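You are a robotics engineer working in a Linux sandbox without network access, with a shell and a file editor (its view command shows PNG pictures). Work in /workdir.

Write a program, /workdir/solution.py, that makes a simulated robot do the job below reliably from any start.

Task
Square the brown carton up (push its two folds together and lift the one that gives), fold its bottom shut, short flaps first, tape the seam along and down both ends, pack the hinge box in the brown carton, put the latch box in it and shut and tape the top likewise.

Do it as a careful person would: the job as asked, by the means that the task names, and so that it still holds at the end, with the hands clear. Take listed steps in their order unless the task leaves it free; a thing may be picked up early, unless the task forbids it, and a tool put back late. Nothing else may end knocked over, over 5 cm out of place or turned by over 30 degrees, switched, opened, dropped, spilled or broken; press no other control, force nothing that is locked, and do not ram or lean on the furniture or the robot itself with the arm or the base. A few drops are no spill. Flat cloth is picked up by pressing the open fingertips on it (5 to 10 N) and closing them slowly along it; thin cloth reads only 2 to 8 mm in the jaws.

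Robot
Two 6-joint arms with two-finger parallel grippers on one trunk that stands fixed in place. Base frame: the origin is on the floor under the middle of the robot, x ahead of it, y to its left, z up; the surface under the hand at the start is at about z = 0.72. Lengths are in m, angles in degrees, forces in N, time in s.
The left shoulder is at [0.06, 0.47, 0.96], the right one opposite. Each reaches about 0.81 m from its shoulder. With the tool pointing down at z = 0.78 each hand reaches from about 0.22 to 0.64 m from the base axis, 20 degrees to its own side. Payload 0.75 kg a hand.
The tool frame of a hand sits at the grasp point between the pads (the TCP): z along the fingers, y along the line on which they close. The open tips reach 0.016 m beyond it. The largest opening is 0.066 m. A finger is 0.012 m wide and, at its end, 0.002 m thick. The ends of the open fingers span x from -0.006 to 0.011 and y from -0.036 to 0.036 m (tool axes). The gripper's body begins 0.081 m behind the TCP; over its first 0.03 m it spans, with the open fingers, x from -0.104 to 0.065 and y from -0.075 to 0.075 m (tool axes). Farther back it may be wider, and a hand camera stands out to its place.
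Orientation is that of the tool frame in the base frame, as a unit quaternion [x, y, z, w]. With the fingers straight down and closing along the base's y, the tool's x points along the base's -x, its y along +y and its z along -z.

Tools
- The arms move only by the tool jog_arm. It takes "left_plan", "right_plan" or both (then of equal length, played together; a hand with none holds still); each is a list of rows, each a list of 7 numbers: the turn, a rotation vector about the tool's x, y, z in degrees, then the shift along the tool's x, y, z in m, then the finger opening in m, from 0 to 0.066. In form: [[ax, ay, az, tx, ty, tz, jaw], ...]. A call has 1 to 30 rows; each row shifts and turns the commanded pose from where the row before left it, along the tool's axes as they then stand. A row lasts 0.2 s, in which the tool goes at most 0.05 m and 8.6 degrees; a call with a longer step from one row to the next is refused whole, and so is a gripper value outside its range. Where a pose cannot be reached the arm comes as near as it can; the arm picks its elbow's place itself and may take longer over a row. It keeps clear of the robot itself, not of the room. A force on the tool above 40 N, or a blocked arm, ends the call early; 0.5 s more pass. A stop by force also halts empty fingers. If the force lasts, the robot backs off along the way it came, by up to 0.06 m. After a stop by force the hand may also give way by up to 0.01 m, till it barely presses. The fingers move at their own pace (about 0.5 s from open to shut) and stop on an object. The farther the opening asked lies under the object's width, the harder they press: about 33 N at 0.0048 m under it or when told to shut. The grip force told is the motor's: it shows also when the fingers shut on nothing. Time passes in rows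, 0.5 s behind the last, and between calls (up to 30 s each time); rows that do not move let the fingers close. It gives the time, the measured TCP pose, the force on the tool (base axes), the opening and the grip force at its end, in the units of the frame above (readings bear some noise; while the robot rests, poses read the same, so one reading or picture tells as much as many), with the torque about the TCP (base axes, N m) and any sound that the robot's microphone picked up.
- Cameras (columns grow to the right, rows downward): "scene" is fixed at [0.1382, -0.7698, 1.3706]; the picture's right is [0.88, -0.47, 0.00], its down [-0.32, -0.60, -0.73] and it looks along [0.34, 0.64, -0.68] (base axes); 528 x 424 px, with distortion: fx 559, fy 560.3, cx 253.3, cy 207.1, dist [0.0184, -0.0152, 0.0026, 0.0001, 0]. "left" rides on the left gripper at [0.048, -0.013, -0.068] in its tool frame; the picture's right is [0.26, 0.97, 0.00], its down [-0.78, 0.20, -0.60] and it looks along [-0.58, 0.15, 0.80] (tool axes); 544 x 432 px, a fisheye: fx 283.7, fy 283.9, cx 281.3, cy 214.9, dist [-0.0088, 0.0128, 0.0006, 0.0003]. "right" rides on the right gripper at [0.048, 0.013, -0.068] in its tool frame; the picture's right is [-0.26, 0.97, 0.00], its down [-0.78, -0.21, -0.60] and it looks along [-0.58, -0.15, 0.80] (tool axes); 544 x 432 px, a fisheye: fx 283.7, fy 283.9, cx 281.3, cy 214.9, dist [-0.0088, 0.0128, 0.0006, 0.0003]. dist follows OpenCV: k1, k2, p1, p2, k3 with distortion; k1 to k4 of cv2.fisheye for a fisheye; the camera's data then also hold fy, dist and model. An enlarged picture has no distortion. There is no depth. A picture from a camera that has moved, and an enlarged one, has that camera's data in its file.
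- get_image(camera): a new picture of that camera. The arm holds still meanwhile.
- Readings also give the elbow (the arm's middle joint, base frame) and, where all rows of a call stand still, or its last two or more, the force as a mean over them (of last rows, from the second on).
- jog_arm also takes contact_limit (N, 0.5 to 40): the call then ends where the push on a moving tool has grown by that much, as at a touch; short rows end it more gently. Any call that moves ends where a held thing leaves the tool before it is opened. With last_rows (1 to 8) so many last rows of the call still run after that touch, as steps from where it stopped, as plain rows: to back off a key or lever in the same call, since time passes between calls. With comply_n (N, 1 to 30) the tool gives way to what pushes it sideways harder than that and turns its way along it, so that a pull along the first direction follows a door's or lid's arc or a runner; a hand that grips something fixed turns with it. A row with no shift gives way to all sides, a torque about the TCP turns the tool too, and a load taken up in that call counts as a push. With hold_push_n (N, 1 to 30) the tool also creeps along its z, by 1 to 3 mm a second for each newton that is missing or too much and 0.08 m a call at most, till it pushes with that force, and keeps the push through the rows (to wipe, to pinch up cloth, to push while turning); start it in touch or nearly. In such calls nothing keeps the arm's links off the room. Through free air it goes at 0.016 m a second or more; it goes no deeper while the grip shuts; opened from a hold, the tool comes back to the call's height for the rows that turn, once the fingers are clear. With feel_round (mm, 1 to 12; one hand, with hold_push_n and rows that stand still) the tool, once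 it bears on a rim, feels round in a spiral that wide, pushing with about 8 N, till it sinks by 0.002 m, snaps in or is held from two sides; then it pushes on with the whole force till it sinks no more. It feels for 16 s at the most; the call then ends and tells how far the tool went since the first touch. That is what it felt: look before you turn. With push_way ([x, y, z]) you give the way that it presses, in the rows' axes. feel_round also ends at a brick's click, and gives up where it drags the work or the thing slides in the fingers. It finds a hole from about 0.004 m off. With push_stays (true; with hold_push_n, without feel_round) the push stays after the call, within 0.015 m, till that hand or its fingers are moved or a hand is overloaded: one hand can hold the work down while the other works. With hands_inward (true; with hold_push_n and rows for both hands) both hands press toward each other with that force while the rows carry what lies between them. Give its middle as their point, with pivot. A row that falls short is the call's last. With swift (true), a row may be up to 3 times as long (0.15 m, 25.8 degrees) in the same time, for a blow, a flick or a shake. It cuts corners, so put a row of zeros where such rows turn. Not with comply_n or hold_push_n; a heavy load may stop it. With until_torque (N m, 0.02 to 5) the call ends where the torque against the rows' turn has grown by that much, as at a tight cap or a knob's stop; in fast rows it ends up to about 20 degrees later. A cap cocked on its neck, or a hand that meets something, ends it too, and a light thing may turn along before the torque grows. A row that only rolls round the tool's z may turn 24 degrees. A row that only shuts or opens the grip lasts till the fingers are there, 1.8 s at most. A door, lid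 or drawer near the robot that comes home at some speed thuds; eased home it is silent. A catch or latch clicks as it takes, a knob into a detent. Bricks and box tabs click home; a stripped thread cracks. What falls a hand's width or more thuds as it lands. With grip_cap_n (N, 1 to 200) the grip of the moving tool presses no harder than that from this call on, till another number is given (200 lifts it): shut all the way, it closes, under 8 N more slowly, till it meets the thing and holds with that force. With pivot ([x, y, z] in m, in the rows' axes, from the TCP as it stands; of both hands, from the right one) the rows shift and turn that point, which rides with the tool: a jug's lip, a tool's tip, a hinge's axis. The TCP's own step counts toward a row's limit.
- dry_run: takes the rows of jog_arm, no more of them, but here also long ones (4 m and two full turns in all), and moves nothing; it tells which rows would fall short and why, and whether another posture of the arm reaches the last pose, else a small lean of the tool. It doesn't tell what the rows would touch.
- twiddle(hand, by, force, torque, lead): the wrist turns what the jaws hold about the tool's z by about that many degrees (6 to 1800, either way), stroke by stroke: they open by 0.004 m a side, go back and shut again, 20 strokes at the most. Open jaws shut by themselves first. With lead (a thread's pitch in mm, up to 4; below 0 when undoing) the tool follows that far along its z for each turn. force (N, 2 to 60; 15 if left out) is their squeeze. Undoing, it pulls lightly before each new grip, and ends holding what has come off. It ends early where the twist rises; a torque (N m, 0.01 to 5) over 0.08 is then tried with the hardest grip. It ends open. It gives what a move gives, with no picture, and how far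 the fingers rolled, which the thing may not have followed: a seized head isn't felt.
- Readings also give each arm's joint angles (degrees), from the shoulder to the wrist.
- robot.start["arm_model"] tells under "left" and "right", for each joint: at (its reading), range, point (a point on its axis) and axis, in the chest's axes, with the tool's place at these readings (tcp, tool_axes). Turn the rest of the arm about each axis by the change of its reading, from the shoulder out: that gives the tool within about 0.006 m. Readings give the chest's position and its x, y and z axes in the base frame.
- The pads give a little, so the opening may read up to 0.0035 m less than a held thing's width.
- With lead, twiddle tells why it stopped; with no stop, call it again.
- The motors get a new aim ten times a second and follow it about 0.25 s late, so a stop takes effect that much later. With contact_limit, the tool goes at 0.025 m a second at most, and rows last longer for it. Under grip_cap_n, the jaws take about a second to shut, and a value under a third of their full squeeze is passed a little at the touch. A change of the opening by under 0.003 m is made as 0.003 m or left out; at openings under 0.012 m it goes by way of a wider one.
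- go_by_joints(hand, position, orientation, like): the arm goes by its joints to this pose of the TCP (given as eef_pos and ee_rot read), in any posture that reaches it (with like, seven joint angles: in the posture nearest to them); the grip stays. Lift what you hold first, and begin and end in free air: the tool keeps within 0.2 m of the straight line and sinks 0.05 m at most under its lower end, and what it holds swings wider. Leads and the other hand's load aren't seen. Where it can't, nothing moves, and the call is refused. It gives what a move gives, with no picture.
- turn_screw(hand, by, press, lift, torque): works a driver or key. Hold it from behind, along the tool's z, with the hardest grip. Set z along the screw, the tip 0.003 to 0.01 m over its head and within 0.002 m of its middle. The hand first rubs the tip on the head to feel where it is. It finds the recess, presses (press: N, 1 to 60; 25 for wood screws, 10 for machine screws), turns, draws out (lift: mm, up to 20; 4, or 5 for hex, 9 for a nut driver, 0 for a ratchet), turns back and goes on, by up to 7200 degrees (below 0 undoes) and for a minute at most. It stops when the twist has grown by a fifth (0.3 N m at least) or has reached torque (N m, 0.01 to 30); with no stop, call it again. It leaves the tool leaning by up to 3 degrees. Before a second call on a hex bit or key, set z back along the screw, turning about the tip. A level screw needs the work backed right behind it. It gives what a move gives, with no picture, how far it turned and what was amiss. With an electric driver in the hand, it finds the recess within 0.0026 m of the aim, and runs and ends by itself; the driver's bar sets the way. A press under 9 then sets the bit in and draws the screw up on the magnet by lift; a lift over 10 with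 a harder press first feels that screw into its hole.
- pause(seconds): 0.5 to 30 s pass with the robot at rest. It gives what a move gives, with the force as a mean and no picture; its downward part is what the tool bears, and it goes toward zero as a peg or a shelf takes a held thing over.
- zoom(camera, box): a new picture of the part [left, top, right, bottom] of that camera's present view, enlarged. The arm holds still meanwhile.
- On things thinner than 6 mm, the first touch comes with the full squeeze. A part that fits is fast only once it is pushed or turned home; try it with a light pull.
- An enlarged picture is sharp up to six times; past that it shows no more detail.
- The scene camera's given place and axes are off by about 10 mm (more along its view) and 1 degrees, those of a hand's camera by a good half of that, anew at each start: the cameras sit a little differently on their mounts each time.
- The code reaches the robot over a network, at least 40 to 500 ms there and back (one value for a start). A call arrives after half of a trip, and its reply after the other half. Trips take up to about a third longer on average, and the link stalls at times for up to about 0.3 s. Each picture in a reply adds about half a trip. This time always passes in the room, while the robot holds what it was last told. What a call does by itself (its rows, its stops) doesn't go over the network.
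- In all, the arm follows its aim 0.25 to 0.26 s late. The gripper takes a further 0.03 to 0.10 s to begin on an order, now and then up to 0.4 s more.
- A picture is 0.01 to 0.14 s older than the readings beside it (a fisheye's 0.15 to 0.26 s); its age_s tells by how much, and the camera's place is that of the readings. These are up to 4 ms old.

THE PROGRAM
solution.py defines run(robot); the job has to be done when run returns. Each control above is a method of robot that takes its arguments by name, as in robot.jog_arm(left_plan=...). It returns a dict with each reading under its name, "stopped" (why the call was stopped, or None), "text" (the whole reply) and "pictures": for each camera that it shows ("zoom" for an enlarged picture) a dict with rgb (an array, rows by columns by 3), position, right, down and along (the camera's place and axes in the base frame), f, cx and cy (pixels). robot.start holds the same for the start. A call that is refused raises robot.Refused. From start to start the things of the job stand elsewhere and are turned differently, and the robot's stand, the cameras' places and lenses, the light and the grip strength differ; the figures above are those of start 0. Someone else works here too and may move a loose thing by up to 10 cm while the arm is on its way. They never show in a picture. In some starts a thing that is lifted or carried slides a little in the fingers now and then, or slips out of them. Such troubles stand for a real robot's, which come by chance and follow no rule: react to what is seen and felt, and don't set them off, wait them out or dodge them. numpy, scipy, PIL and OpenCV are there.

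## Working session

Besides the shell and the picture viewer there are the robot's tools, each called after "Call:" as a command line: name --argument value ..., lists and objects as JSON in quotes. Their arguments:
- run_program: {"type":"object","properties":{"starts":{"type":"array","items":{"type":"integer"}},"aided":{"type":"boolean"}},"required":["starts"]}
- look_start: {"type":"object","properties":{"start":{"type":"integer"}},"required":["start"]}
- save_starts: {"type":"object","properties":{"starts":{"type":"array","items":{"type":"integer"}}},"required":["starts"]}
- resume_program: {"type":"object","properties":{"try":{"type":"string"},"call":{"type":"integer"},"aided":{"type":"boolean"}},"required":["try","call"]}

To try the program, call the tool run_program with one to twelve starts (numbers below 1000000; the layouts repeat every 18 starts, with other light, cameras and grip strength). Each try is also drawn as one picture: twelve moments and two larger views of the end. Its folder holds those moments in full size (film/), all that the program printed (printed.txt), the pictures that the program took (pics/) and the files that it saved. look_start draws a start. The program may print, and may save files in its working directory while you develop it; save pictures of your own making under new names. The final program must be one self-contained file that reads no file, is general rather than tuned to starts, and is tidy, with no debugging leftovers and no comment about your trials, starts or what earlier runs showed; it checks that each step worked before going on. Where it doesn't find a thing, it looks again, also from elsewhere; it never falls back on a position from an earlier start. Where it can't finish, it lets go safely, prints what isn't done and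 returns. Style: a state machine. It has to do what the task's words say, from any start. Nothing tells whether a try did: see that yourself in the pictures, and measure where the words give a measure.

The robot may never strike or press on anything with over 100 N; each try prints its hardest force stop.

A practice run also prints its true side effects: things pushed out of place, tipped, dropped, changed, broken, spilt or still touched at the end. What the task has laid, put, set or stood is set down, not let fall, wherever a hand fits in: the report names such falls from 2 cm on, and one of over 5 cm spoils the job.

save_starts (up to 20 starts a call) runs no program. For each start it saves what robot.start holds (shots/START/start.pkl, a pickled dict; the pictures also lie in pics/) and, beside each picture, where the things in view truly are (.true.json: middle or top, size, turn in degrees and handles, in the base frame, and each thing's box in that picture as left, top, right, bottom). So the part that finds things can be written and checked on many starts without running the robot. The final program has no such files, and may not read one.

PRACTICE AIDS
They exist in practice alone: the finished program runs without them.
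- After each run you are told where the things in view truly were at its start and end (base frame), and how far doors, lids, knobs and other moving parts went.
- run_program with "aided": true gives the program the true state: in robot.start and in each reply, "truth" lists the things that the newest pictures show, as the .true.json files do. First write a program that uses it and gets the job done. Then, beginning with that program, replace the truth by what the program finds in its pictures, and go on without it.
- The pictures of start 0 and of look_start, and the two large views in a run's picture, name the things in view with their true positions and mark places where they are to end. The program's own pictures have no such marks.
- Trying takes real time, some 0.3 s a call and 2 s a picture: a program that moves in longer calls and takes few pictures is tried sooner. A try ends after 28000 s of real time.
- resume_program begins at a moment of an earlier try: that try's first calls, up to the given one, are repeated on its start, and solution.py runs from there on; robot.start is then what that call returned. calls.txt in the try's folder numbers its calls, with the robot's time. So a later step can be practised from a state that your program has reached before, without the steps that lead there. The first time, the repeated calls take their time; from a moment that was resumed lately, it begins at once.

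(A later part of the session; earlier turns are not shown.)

```bash
cd /workdir/fin; wc -l m*.py; cat m8*.py
```

```text
  180 m1_geom.py
  181 m2_arms.py
   62 m3_view.py
  173 m4_shape.py
  351 m5_fit.py
   51 m6_views.py
  136 m7_hands.py
  335 m8_skills.py
  313 m9_job.py
 1782 total
# ---------------------------------------------------------------- what the hands do

FLAT_PLACE, FOLD_PLACE, TAPE_PLACE, GUN_PLACE = (0.41, -0.03, 90), (0.345, 0.03, 90), (0.355, -0.13, 132), (0.43, -0.55, 8)
BOX_PLACES = [(0.3, 0.33, 0), (0.3, 0.33, 180)] + [(0.54, 0.3, heading) for heading in range(0, 360, 45)]
BOTH_SHUT = {hand: SHUT for hand in SIDE}
BOTH_OPEN = {hand: OPEN for hand in SIDE}
HAND_AT = {side: hand for hand, side in SIDE.items()}
NO_PUSH = {hand: NO_FORCE for hand in SIDE}


def each(make):
    """Something for each hand, made from its side."""
    return {hand: make(side) for hand, side in SIDE.items()}


def steps(start, end, longest):
    return np.linspace(start, end, 1 + max(1, math.ceil(abs(end - start) / longest)))


def parked(box):
    return any(near(box.place, place, 0.02, 25) for place in BOX_PLACES)


def draw_clear(arms, hand):
    """Draws a hand back along its fingers and then up above the carton, as far as the arm reaches."""
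    path = [backed(arms[hand].aim, 0.02)]
    while path[-1][2, 3] < 0.96 and np.linalg.norm(stretch(hand, raised(path[-1], 0.02))) < 0.59:
        path.append(raised(path[-1], 0.02))
    arms.move({hand: path}, step=0.02)


def drag_flat(arms, place, paths):
    """Draws the flat carton over the table with the open fingertips."""
    def over(index, *heights):
        return {hand: [raised(path[index], height) for height in heights] for hand, path in paths.items()}

    arms.swing(over(0, HOVER), jaw={hand: OPEN for hand in paths}, hold=2)
    check_flat(arms.picture('right'), place)
    arms.move(over(0, 0.012), step=0.02, free=True)
    arms.move(over(0, 0.004, 0, 0), step=0.005, push={hand: -(3 if hand == 'left' else 6) * UP for hand in paths})
    arms.move({hand: path[1:] for hand, path in paths.items()}, step=0.012, turn=4)
    arms.move(over(-1, 0, 0.005), push={hand: NO_FORCE for hand in paths})
    arms.move(over(-1, HOVER))


class Squaring:
    """The hands at the two folds of the lying carton. The right fold gives: its short wall rises round a crease.

    The right jaws stand a little open, so that the lower finger on the table sets the upper tip at the fold's height.
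    """

    AXES = {'left': pointing([-0.85, 0, -1], [1, 0, -0.85]), 'right': pointing([0.8, 0, -1], [1, 0, 0.8])}
    SPAN = 0.371  # from fold to fold

    def __init__(self, arms, carton, gap):
        self.arms, self.place, self.gaps = arms, carton.sheared(0).place, {'left': SHUT, 'right': gap}
        self.frame = on_table(self.place)
        self.crease = np.array([SHORT - LONG, 0, 0.002])

    def spot(self, hand):
        return np.add(TIP, [0, self.gaps[hand] / 2, 0])

    def tip(self, hand):
        return apply(inverse(self.frame) @ self.arms[hand].pose, self.spot(hand))

    def through(self, hand, *points):
        return {hand: [self.frame @ at(point, self.AXES[hand], self.spot(hand)) for point in points]}

    def beside(self, distance, z, hands=SIDE):
        return {hand: self.through(hand, [SIDE[hand] * distance, 0, z + 0.63 * self.gaps[hand]])[hand] for hand in hands}

    def arc(self, radius, *angles, centre=None):
        centre = self.crease if centre is None else centre
        return self.through('right', *[centre + radius * np.array([-cos(angle), 0, sin(angle)]) for angle in angles])

    def squeeze(self, force, slope=0):
        along = force * np.array([cos(slope), 0, -sin(slope)])
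        return {'left': self.frame[:3, :3] @ (along * [-1, 0, 0]), 'right': self.frame[:3, :3] @ along}

    def pry(self):
        """Pushes the folds of the flat carton together and lifts the right one till the walls part."""
        arms = self.arms
        arms.swing(self.beside(0.21, 0.16), jaw=self.gaps, hold=2)
        check_flat(arms.picture('right'), self.place)
        arms.move(self.beside(0.195, 0.015), step=0.02, free=True, hold=1)
        arms.settle(*SIDE)
        arms.move(self.beside(0.194, -0.001), step=0.005, hold=1)
        if max(self.tip(hand)[2] - 0.63 * gap for hand, gap in self.gaps.items()) > 0.005:
            raise StepFailed('a fingertip has landed on the flat carton')
        far = self.tip('right') + [self.SPAN, 0, 0]
        self.crease = np.array([far[0] - 2 * LONG, 0, 0.002])
        arms.move(self.beside(far[0] - 0.003, -0.001, ['left']), step=0.003)
        arms.move(push={'left': self.squeeze(3)['left']}, hold=1)
        arms.move(self.arc(self.SPAN, 0.3, centre=far), step=0.001, push=self.squeeze(4))
        arms.move(self.arc(self.SPAN, 1, 2.5, centre=far), step=0.004, push=self.squeeze(6, 2))
        arms.move(self.arc(self.SPAN, *[2.5] * 5, centre=far), push=self.squeeze(14, 2), hold=1)
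        arms.move(self.arc(0.15, 14, 25), step=0.004, push=self.squeeze(12, 20), hold=1)
        if np.linalg.norm(self.tip('right') - self.crease) < 0.144:
            arms.move(self.arc(0.155, 14, 5), step=0.008, push=NO_PUSH)
            arms.move(self.beside(0.21, 0.004), step=0.008)
            raise StepFailed('a fingertip has slipped off its fold')
        return 25

    def join(self, shear):
        """Takes the folds of a carton that stands partly open between the fingertips."""
        outside = self.arc(0.17, shear)
        self.arms.swing({**self.beside(0.21, 0.16), 'right': [raised(outside['right'][0], 0.08)]}, jaw=self.gaps)
        self.arms.move({**self.beside(0.196, 0.002), **outside}, step=0.015, free=True)
        self.arms.move({**self.beside(0.186, 0), **self.arc(0.147, shear)}, step=0.004)
        return shear

    def bend(self, shear):
        """Bends the carton over so far that it springs back to square."""
        arms = self.arms
        arms.move(self.arc(0.147, shear + 5, shear + 10), step=0.008, push=NO_PUSH)
        arms.move(self.arc(0.147, *steps(shear + 10, 85, 10)[1:]), step=0.008)
        arms.move(self.through('left', [0.21, 0, 0.01], [0.21, 0, 0.16]), step=0.02)
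        arms.move(self.arc(0.148, 95, 105, 115, 125, 131, 137), step=0.008)
        arms.pause(3)
        arms.move(self.arc(0.152, 120, 105, 90), step=0.008)
        arms.move({'right': [raised(self.arc(0.19, 80)['right'][0], up) for up in (0, 0.06)]}, step=0.015)


def clamp(arms, hold, way, jaw, force):
    """Carries the carton between both hands, which press on its end walls.

    hold(side, stage, gap) is a hand's pose at a stage from 0 to 1; way is a list of stages and of lifts.
    """
    def through(*points):
        return each(lambda side: [raised(hold(side, stage, gap), lift) for stage, gap, lift in points])

    def inward(stage):
        return each(lambda side: force * unit(hold(side, stage, 0)[:3, 3] - hold(side, stage, 0.01)[:3, 3]))

    arms.swing(through((0, 0.035, 0.15)), jaw=jaw)
    arms.move(through((0, 0.022, 0)), free=True)
    arms.move(through((0, 0.002, 0)), step=0.008, free=True)
    arms.move(through(*[(0, 0, 0)] * 3), push=inward(0))
    arms.move(through((way[0][0], 0, way[0][1])), step=0.004)
    arms.move(through(*[(stage, 0, lift) for stage, lift in way[1:]]), step=0.013, turn=4.5, push=inward(1))
    arms.move(through((1, 0, 0)), step=0.004)
    arms.move(through((1, 0, 0), (1, 0, 0), (1, 0.025, 0)), step=0.01, push=NO_PUSH)
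    arms.move(through((1, 0.035, 0.15)))


def shove(arms, mouth, place):
    end = raised(on_table(place), mouth[2, 3] - TABLE)
    clamp(arms, lambda side, stage, gap: blend(mouth, end, stage) @ shoving(side, gap),
          [(stage, 0.006) for stage in np.linspace(0, 1, 7)], BOTH_SHUT, 13)


def turn_over(arms, start, end, tilts, axis, ends):
    def hold(side, stage, gap):
        tilt = tilts[0] + (tilts[1] - tilts[0]) * stage
        return blend(on_table(start), on_table(end), stage) @ turning(side, tilt, axis, ends, gap)

    stages = steps(0, 1, 10 / abs(tilts[1] - tilts[0]))
    clamp(arms, hold, [(stage, 0.016 if 0 < stage < 1 else 0.012) for stage in stages], {'left': SHUT, 'right': OPEN}, 12)


def sweep_flaps(arms, mouth, touch, start, end, force, step):
    """Both hands follow a pair of flaps from one angle to another, pushing harder and harder up to that force."""
    arms.move(each(lambda side: [mouth @ touch(side, angle)[0] for angle in steps(start, end, 15)[1:]]), step=step,
              push=each(lambda side: force * mouth[:3, :3] @ touch(side, end)[1]))


def withdraw(arms, mouth, outward, up):
    arms.move(each(lambda side: [shifted(arms[HAND_AT[side]].aim, mouth[:3, :3] @ [side * outward, 0, up])]))


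def spread_longs(arms, mouth, angle):
    """Bends the long flaps outward, so that the hands fit in between them."""
    arms.swing(each(lambda side: [raised(mouth @ spreading_long(side, 20)[0], 0.07)]), jaw=BOTH_SHUT)
    arms.move(each(lambda side: [mouth @ spreading_long(side, 20)[0]]), free=True)
    sweep_flaps(arms, mouth, spreading_long, 20, -angle, 6, 0.01)
    arms.pause(4)
    sweep_flaps(arms, mouth, spreading_long, -angle, -0.3 * angle, 0, 0.02)
    withdraw(arms, mouth, 0.03, 0.08)


def fold_shorts(arms, mouth):
    """Folds the short flaps in and well past level, so that they spring back to level."""
    arms.swing(each(lambda side: [raised(mouth @ folding_short(side, 0, 0.03)[0], 0.08)]), jaw=BOTH_SHUT)
    arms.move(each(lambda side: [mouth @ folding_short(side, 0, 0.02)[0]]), free=True)
    sweep_flaps(arms, mouth, folding_short, 0, 90, 6, 0.01)
    sweep_flaps(arms, mouth, folding_short, 90, 145, 13, 0.008)
    arms.pause(5)
    sweep_flaps(arms, mouth, folding_short, 145, 75, 0, 0.012)
    withdraw(arms, mouth, 0.04, 0.1)


def fold_longs(arms, mouth, angles):
    start = dict(zip((-1, 1), angles))
    outside = each(lambda side: mouth @ folding_long(side, start[side], 0.016, FLAP + 0.006)[0])
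    arms.swing(each(lambda side: [shifted(outside[HAND_AT[side]], mouth[:3, :3] @ [side * 0.05, 0, 0.045])]), jaw=BOTH_SHUT)
    arms.move({hand: [target] for hand, target in outside.items()}, step=0.015, free=True)
    angle = min(angles)
    for end, force in ((25, 5), (60, 8), (91, 11)):
        if end > angle:
            sweep_flaps(arms, mouth, folding_long, angle, end, force, 0.008)
            angle = end
    arms.pause(5)
    sweep_flaps(arms, mouth, folding_long, angle, 35, 0, 0.01)
    withdraw(arms, mouth, 0.06, 0.08)


@dataclass
class Load:
    """A thing in the jaws, the way by which the hand came to it, and the weight that the hand bears."""
    thing: Thing
    grip: np.ndarray
    way: list
    weight: float = 0


def take(arms, thing, grip):
    """Takes hold of a thing, looking twice on the way whether it still lies there. Returns the load."""
    hand = thing.hand
    arms.swing({hand: way_to(thing, grip)[:1]}, jaw={hand: thing.opening}, hold=2)
    thing = locate_again(thing, arms.picture(hand), 0.02)
    arms.move({hand: way_to(thing, grip)[1:2]}, step=0.02, free=True)
    arms.settle(hand)
    thing = locate_again(thing, arms.picture(hand), 0.008)
    way = way_to(thing, grip)
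    arms.move({hand: way[2:]}, step=0.012)
    arms.move(jaw={hand: SHUT}, hold=4)
    if abs(arms[hand].gap - thing.width) > 0.005:
        let_go(arms, hand, thing.opening, way[-2::-1])
        raise StepFailed(f'the jaws have missed the {thing.name}')
    arms[hand].load = Load(thing, grip, way)
    return arms[hand].load


def let_go(arms, hand, opening, way):
    arms[hand].load = None
    arms.move(jaw={hand: opening}, hold=3)
    arms.move({hand: way}, step=0.025)


def put_back(arms, hand):
    """Sets the load down where it was taken from."""
    load = arms[hand].load
    taken = load.way[-1]
    arms.swing({hand: [raised(taken, max(0.15, arms[hand].aim[2, 3] - taken[2, 3] - 0.03))]}, step=0.025)
    arms.move({hand: [raised(taken, 0.018)]}, step=0.015)
    arms.move({hand: [taken]}, step=0.004)
    load.weight = 0
    arms.move({hand: [taken] * 2})
    let_go(arms, hand, load.thing.opening, load.way[-2::-1])


def lower_box(arms, put, beyond=0.0):
    """Lowers a box step by step, if need be beyond that pose, till the hand stays behind: the box may have slid."""
    def behind():
        return arms['left'].pose[2, 3] - arms['left'].aim[2, 3]

    arms.move({'left': [raised(put, 0.016)]}, step=0.012, hold=1)
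    in_air = behind()
    for height in steps(0.012, -0.004 - beyond, 0.004):
        arms.move({'left': [raised(put, height)]}, hold=1)
        if behind() - in_air > 0.003:
            return


def park_box(arms, box, grip, put):
    taken = take(arms, box, grip).way[-1]
    arms.move({'left': [raised(taken, 0.05)]}, step=0.015)
    arms.swing({'left': [raised(blend(taken, put, share), 0.05) for share in (0.33, 0.67, 1)]}, step=0.025)
    lower_box(arms, put)
    let_go(arms, 'left', OPEN, [backed(put, HOVER)])


def pack_box(arms, box, floor, filled):
    """Sets a box down across the middle of the carton's floor, on top of what fills it to that height."""
    grip, bed, put = carrying(box, [floor @ pose([0, -0.005, filled], rz(-90))], tilts=(14,), along=0.014)
    above = raised(put, TABLE + 0.19 - bed[2, 3])
    taken = take(arms, box, grip).way[-1]
    arms.move({'left': [raised(taken, 0.19)]}, step=0.025)
    arms.swing({'left': [above]}, step=0.025, hold=2)
    arms.settle('left')
    lower_box(arms, put, filled)
    let_go(arms, 'left', box.width + 0.014, [raised(above, 0.02)])


def slide_gun(arms, end):
    load = arms['right'].load
    way = way_to(end, load.grip)
    arms.move({'right': [raised(load.way[-1], 0.002), raised(way[-1], 0.002), way[-1]]}, step=0.008, turn=4)
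    let_go(arms, 'right', GUN.opening, way[-2::-1])


def carry_gun(arms, frame):
    """Lifts the gun and brings it to a pose. The hand's camera tells how it has sunk or slid in the jaws on the way."""
    load = arms['right'].load
    before = locate_held(GUN, arms.picture('right'), load.grip)
    load.weight = GUN.weight
    arms.move({'right': [raised(load.way[-1], 0.02)]}, step=0.005)
    arms.move({'right': [raised(load.way[-1], 0.15)]}, step=0.015)
    arms.swing({'right': [frame @ load.grip]}, step=0.02, hold=2)
    load.grip = load.grip @ inverse(before) @ locate_held(GUN, arms.picture('right'), load.grip)


def run_tape(arms, mouth):
    """Rolls the gun up the right end, along the seam and down the left end, while the left hand holds the flaps."""
    wall, top = END + ROLLER_RADIUS, 0.017
    carry_gun(arms, mouth @ rolling(-wall - 0.06, 0.03, -30))
    grip = arms['right'].load.grip

    def roll(force, *points):
        arms.move({'right': [mouth @ rolling(*point) @ grip for point in points]}, step=0.006, turn=4,
                  push={'right': mouth[:3, :3] @ force})

    arms.swing({'left': [mouth @ straddling(0.06, 0.14), mouth @ straddling(0.02, 0.075)]}, jaw={'left': OPEN})
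    arms.move({'left': [mouth @ straddling(0.02, 0.007)]}, step=0.01, push={'left': -11 * UP})
    arms['right'].contact = apply(inverse(grip), ROLLER)
    roll(NO_FORCE, (-wall - 0.02, -0.035, -38), (-wall - 0.002, -0.035, -38))
    roll((7, 0, 0), (-wall, -0.035, -38))
    roll((7.5, 0, 0), (-wall, -0.008, -38))
    roll(NO_FORCE, (-wall - 0.001, 0.004, -34), (-0.121, 0.016, -28), (-0.112, 0.02, -22), (-0.103, 0.019, -18))
    roll((0, 0, -6), (-0.102, top, -18))
    roll((1, 0, -6), (-0.055, top, -3))
    arms.move({'left': [mouth @ straddling(0.02, 0.015), mouth @ straddling(0.03, 0.05)]}, step=0.008, push={'left': NO_FORCE})
    arms.swing({'left': [mouth @ beside_seam(0.04)]}, jaw={'left': SHUT})
    arms.move({'left': [mouth @ beside_seam(0.007)]}, step=0.008, push={'left': -9 * UP})
    roll((1, 0, -6), (-0.01, top, 8), (0.03, top, 18), (0.07, top, 27), (0.102, top, 34))
    roll(NO_FORCE, (0.113, 0.019, 40), (0.123, 0.014, 46), (wall + 0.003, 0.002, 52), (wall + 0.001, -0.01, 52))
    roll((-7, 0, 0), (wall, -0.011, 52))
    roll((-7.5, 0, 0), (wall, -0.035, 52))
    roll(NO_FORCE, (wall, -0.035, 52), (wall + 0.015, -0.035, 48))
    roll(NO_FORCE, (wall + 0.035, 0, 30), (wall + 0.035, 0.05, 10), (wall + 0.03, 0.11, 0))
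    arms['right'].contact = TIP
    held = arms['left'].aim
    arms.move({'left': [held, held, shifted(held, [0.02, 0.05, 0.08])]}, push={'left': NO_FORCE})
```

```bash
cd /workdir/fin; cat x8.py; cat cfg.py; cat m2*.py
```

```text
_tg=Job.take_gun
def take_gun(self,gun,grip):
    if grip is TAPING_GRIP:
        x,z,e=CFG['variants'][0].get('grip',(-27,-14,45)); grip=at([x/1e3,-0.017,z/1e3], ry(e-90) @ DOWN @ rz(180))
    _tg(self,gun,grip)
Job.take_gun=take_gun
def tape_tints(*a): log('    tints',np.round(_tt(*a),2)); return [0]
def run_tape(arms, mouth):
    D.mouth=mouth; V=CFG['variants'].pop(0); log('V',V,'grasp',D.last['right_grasp_force'],'gap',arms['right'].gap); R=V.get('rake',52)
    wall, top = END + ROLLER_RADIUS, 0.017; W=wall*1e3; first=V.get('full')
    carry_gun(arms, mouth @ (rolling(-wall - 0.06, 0.03, -30) if first else rolling(-0.02,0.12,0)))
    grip = arms['right'].load.grip; a=arms['right']
    def roll(force, *points, step=0.006):
        arms.move({'right': [mouth @ rolling(*point) @ grip for point in points]}, step=step, turn=4, push={'right': mouth[:3, :3] @ force})
    def tq(k):
        z=a.pose[:3,2]; G=a.pose@inverse(grip); p=a.pose[:3,3]; t=z@D.last['right_ft_torque']
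        g=z@np.cross(apply(G,GUN.middle)-p,-4.5*UP); lev=z@np.cross(apply(G,ROLLER)-p,mouth[:3,0])
        log('T',k,'tz %.2f grav %.2f lev %.3f -> F %.1f'%(t,g,lev,(t-g)/lev),'gap %.1f'%(a.gap*1e3),'own',(apply(inverse(mouth)@a.pose,a.contact)*1e3).round())
    def mm(f,*P,**k): roll((f[0],0,f[1]),*[(p[0]/1e3,p[1]/1e3,p[2]) for p in P],**k)
    a.contact = apply(inverse(grip), ROLLER); D.quiet=True
    if first:
        arms.swing({'left': [mouth @ straddling(0.06, 0.14), mouth @ straddling(0.02, 0.075)]}, jaw={'left': OPEN})
        arms.move({'left': [mouth @ straddling(0.02, 0.007)]}, step=0.01, push={'left': -11 * UP})
        mm((0,0),(-W-20,-35,-38),(-W-5,-35,-38)); tq('r air')
        mm((7,0),(-W,-35,-38)); tq('r push')
        mm((7.5,0),(-W,-8,-38)); tq('r rolled')
        mm((0,0),(-W-3,6,-30),(-121,21,-22),(-110,24,-14),(-100,21,-8))
        mm((0,-6),(-98,17,-8)); mm((1,-6),(-55,17,3))
        arms.move({'left': [mouth @ straddling(0.02, 0.015), mouth @ straddling(0.03, 0.05)]}, step=0.008, push={'left': NO_FORCE})
    arms.swing({'left': [mouth @ beside_seam(0.04)]}, jaw={'left': SHUT})
    arms.move({'left': [mouth @ beside_seam(0.007)]}, step=0.008, push={'left': -9 * UP})
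    if first: mm((1,-6),(-10,17,10),(30,17,18))
    else: mm((0,0),(50,25,22),step=0.012); mm((0,-6),(52,17,22))
    mm((1,-6),(70,17,27),(102,17,34))
    mm((0,0),(113,19,40),(125,15,(40+R)/2),(W+6,2,R),(W+6,-12,R)); tq('l air')
    if V.get('tap'):
        mm((0,0),(W+V['tap'],-35,R)); mm((-7,0),(W,-35,R),step=0.03); tq('tap')
    else:
        for adv in V.get('adv',[0]): mm((-7,0),(W-adv,-13,R)); tq('l push %s'%adv)
        mm((-7.5,0),(W-adv,-35,R)); tq('l rolled')
    n=D.n; mm((0,0),(W+15,-40,R),(W+45,-78,40)); n1=D.n
    mm((0,0),(W+75,-30,25),(W+60,110,0),step=0.012)
    log('R','STUCK' if D.snap>n1 else 'bare' if D.snap>n else 'snap early?')
    a.contact = TIP
    held = arms['left'].aim
    arms.move({'left': [held, held, shifted(held, [0.02, 0.05, 0.08])]}, push={'left': NO_FORCE})
_c9=Arms.call; D.snap=0
def c9(self,control,**kw):
    r=_c9(self,control,**kw)
    if 'snap' in r['text']: D.snap=D.n
    return r
Arms.call=c9
MOST_VISITS=20
CFG.update(resume=('077_start6',194),steps=5,stop='TURN',variants=[dict(full=1,adv=[0,5,10]),dict(grip=(-27,-19.5,45),adv=[0,5,10]),dict(grip=(-28.2,-8.2,45),adv=[0,5]),dict(tap=15),dict(rake=76,adv=[0,4])])
# ---------------------------------------------------------------- the arms

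FRICTION = np.array([0.155, 0.45, 0.29, 0.125, 0.25, 0.19])  # degrees by which each joint trails its command
FRICTION_UNDER_LOAD = np.array([0, 0.075, 0.027, 0.125, 0, 0])  # more of that for each N m of weight
SAG = np.array([0, 0.08, -0.03, 0.2, 0.16, 0])  # degrees for each N m of the arm's own weight
SOFTNESS = np.array([0.23, 0.42, 0.18, 0.7, 0.3, 3.0])  # degrees for each N m from outside
NO_FORCE = np.zeros(3)
ROWS = 30  # the most that one call takes


class Arm:
    """What is known of one arm. Its joint angles and poses are true ones: readings with the known errors undone."""

    def __init__(self, hand, reply):
        self.hand = hand
        self.offset, self.stand = np.zeros(6), pose()
        self.update(reply)
        self.mount = inverse(self.pose) @ told_pose(reply['pictures'][hand])
        self.jaw = min(self.gap, OPEN)
        self.contact = TIP
        self.load = None
        self.take_stock()

    def update(self, reply):
        read = pose(reply[f'{self.hand}_eef_pos'], Rotation.from_quat(reply[f'{self.hand}_ee_rot']).as_matrix())
        self.reading = joints(self.hand, read, np.delete(reply[f'{self.hand}_joint angles'], 2))
        self.gap = max(float(reply[f'{self.hand}_finger_gap']), 0.0)

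    def take_stock(self):
        """Starts afresh from where the arm stands, as the robot does after a stop."""
        self.goal, self.command = self.q, forward(self.hand, self.reading)
        self.drag, self.push = np.zeros(6), NO_FORCE

    def set_errors(self, offset, stand, mount):
        self.goal = self.goal + offset - self.offset
        self.offset, self.stand, self.mount = offset, stand, mount

    @property
    def q(self):
        return self.reading + self.offset

    @property
    def pose(self):
        return self.stand @ forward(self.hand, self.q)

    @property
    def aim(self):
        return self.stand @ forward(self.hand, self.goal)

    @property
    def empty(self):
        return self.gap < 0.008

    def joints(self, target):
        return target if target.ndim == 1 else joints(self.hand, inverse(self.stand) @ target)

    def command_for(self, q, push):
        """The command that brings the soft, rubbing joints to q, with the hand pushing as asked."""
        frames, s = chain(self.hand, q), SIDE[self.hand]
        points = np.array([frame[:3, 3] for frame in frames[:6]])
        axes = np.array([frame[:3, k] * sign for frame, k, sign in zip(frames, (2, 1, 1, 0, 1, 0), (-s, 1, 1, -s, 1, -s))])

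        def torque(force, point):
            return (np.cross(point - points, force) * axes).sum(1)

        own = (torque(-10 * UP, apply(frames[-1], [0, 0, -0.1])) * [0, 1, 1, 1, 1, 0]
               + torque(-UP, points[4]) * [0, 8, 5, 0, 0, 0] + torque(-UP, points[2]) * [0, 7, 0, 0, 0, 0])
        outer = torque(push, apply(frames[-1], self.contact))
        if self.load:
            outer += torque(self.load.weight * UP, apply(frames[-1] @ inverse(self.load.grip), self.load.thing.middle))
        lead = self.drag * (FRICTION + np.abs(own) * FRICTION_UNDER_LOAD) - own * SAG + outer * SOFTNESS
        return forward(self.hand, q - self.offset + lead)

    def row(self, q, push):
        """The row of a plan that leads on to q."""
        self.drag = np.clip(self.drag + (q - self.goal) / 0.25, -1, 1)
        target = self.command_for(q, push)
        target = blend(self.command, target, 1 / max(1, *(apart(self.command, target) / [0.049, 8.5])))
        change = inverse(self.command) @ target
        self.goal, self.command, self.push = q, target, push
        return [*map(float, turn_of(change[:3, :3])), *map(float, change[:3, 3]), float(self.jaw)]

    def between(self, start, end, share, like):
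        """Joint angles on the way to a pose (in a straight line) or to other joint angles (by the joints)."""
        if end.ndim == 1:
            return start + (end - start) * share
        return joints(self.hand, blend(forward(self.hand, start), inverse(self.stand) @ end, share), like)


class Arms:
    """Moves the two arms along paths, and takes pictures with their cameras."""

    def __init__(self, robot):
        self.robot = robot
        self.arm = {hand: Arm(hand, robot.start) for hand in SIDE}

    def __getitem__(self, hand):
        return self.arm[hand]

    def call(self, control, **arguments):
        try:
            reply = getattr(self.robot, control)(**arguments)
        except self.robot.Refused as refusal:
            raise StepFailed(f'the robot refused: {refusal}') from refusal
        if 'left_eef_pos' in reply:
            for arm in self.arm.values():
                arm.update(reply)
        return reply

    def plan(self, paths, step, turn):
        """Joint angles, row by row, that take the hands through their paths in step with each other."""
        rows = {hand: [self[hand].goal] for hand in paths}
        for i in range(max(map(len, paths.values()))):
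            legs = {hand: (rows[hand][-1], path[min(i, len(path) - 1)]) for hand, path in paths.items()}
            count = 1
            for hand, leg in legs.items():
                way = [forward(hand, self[hand].between(*leg, share, leg[0])) for share in np.linspace(0, 1, 7)]
                count = max(count, *(math.ceil(max(6 * apart(a, b) / [step, turn]) - 1e-6) for a, b in zip(way, way[1:])))
            for hand, leg in legs.items():
                for j in range(1, count + 1):
                    rows[hand].append(self[hand].between(*leg, j / count, rows[hand][-1]))
        for hand, angles in rows.items():
            readings = np.array(angles) - self[hand].offset
            if (readings < LIMITS[:, 0]).any() or (readings > LIMITS[:, 1]).any():
                raise StepFailed(f'a path leads beyond a joint limit of the {hand} arm')
        return {hand: angles[1:] for hand, angles in rows.items()}

    def move(self, paths=None, jaw=None, push=None, step=0.03, turn=7.0, hold=0, free=False):
        """Moves the hands through their paths: lists of poses or of joint angles.

        The push of a hand grows evenly to the given force. free says that the path ends in free air, so that the
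        place where the arm comes to rest tells what the command has to make up for.
        """
        paths, jaw, push = dict(paths or {}), jaw or {}, push or {}
        for hand in (*jaw, *push):
            paths.setdefault(hand, [self[hand].goal])
        rows = self.plan(paths, step, turn)
        moving = len(next(iter(rows.values())))
        pushes = {hand: (self[hand].push, np.asarray(push.get(hand, self[hand].push), float)) for hand in rows}
        for hand, opening in jaw.items():
            self[hand].jaw = opening
        for first in range(0, moving + hold, ROWS):
            plans = {}
            for hand, angles in rows.items():
                before, after = pushes[hand]
                indices = [min(i, moving - 1) for i in range(first, min(first + ROWS, moving + hold))]
                plans[f'{hand}_plan'] = [self[hand].row(angles[i], before + (after - before) * (i + 1) / moving)
                                         for i in indices]
            reply = self.call('jog_arm', **plans)
            if reply['stopped']:
                for hand in rows:
                    self[hand].take_stock()
                raise StepFailed(f'the arm was stopped: {reply["stopped"]}')
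        for arm in map(self.arm.get, rows):
            if arm.load and arm.empty:
                raise StepFailed(f'the {arm.load.thing.name} has slipped out')
            if free:
                arm.command = blend(arm.command, arm.command_for(arm.q, arm.push), 0.6)

    def swing(self, paths, **how):
        """Moves the hands through free air by their joints."""
        self.move({hand: [self[hand].joints(end) for end in path] for hand, path in paths.items()},
                  **{'step': 0.04, 'turn': 8.0, 'free': True, **how})

    def settle(self, *hands):
        """Makes up for what the hands, in free air, lack of their aim."""
        goals = {hand: [self[hand].goal] for hand in hands}
        for arm in map(self.arm.get, hands):
            arm.goal = arm.q + 0.15 * (arm.goal - arm.q)
            arm.command = arm.command_for(arm.goal, arm.push)
        self.move(goals, hold=1)

    def pause(self, seconds):
        self.call('pause', seconds=seconds)

    def picture(self, hand):
        picture = self.call('get_image', camera=hand)['pictures'][hand]
        arm = self[hand]
        return View(hand, picture, arm.reading, arm.pose, arm.mount, arm.gap)
```

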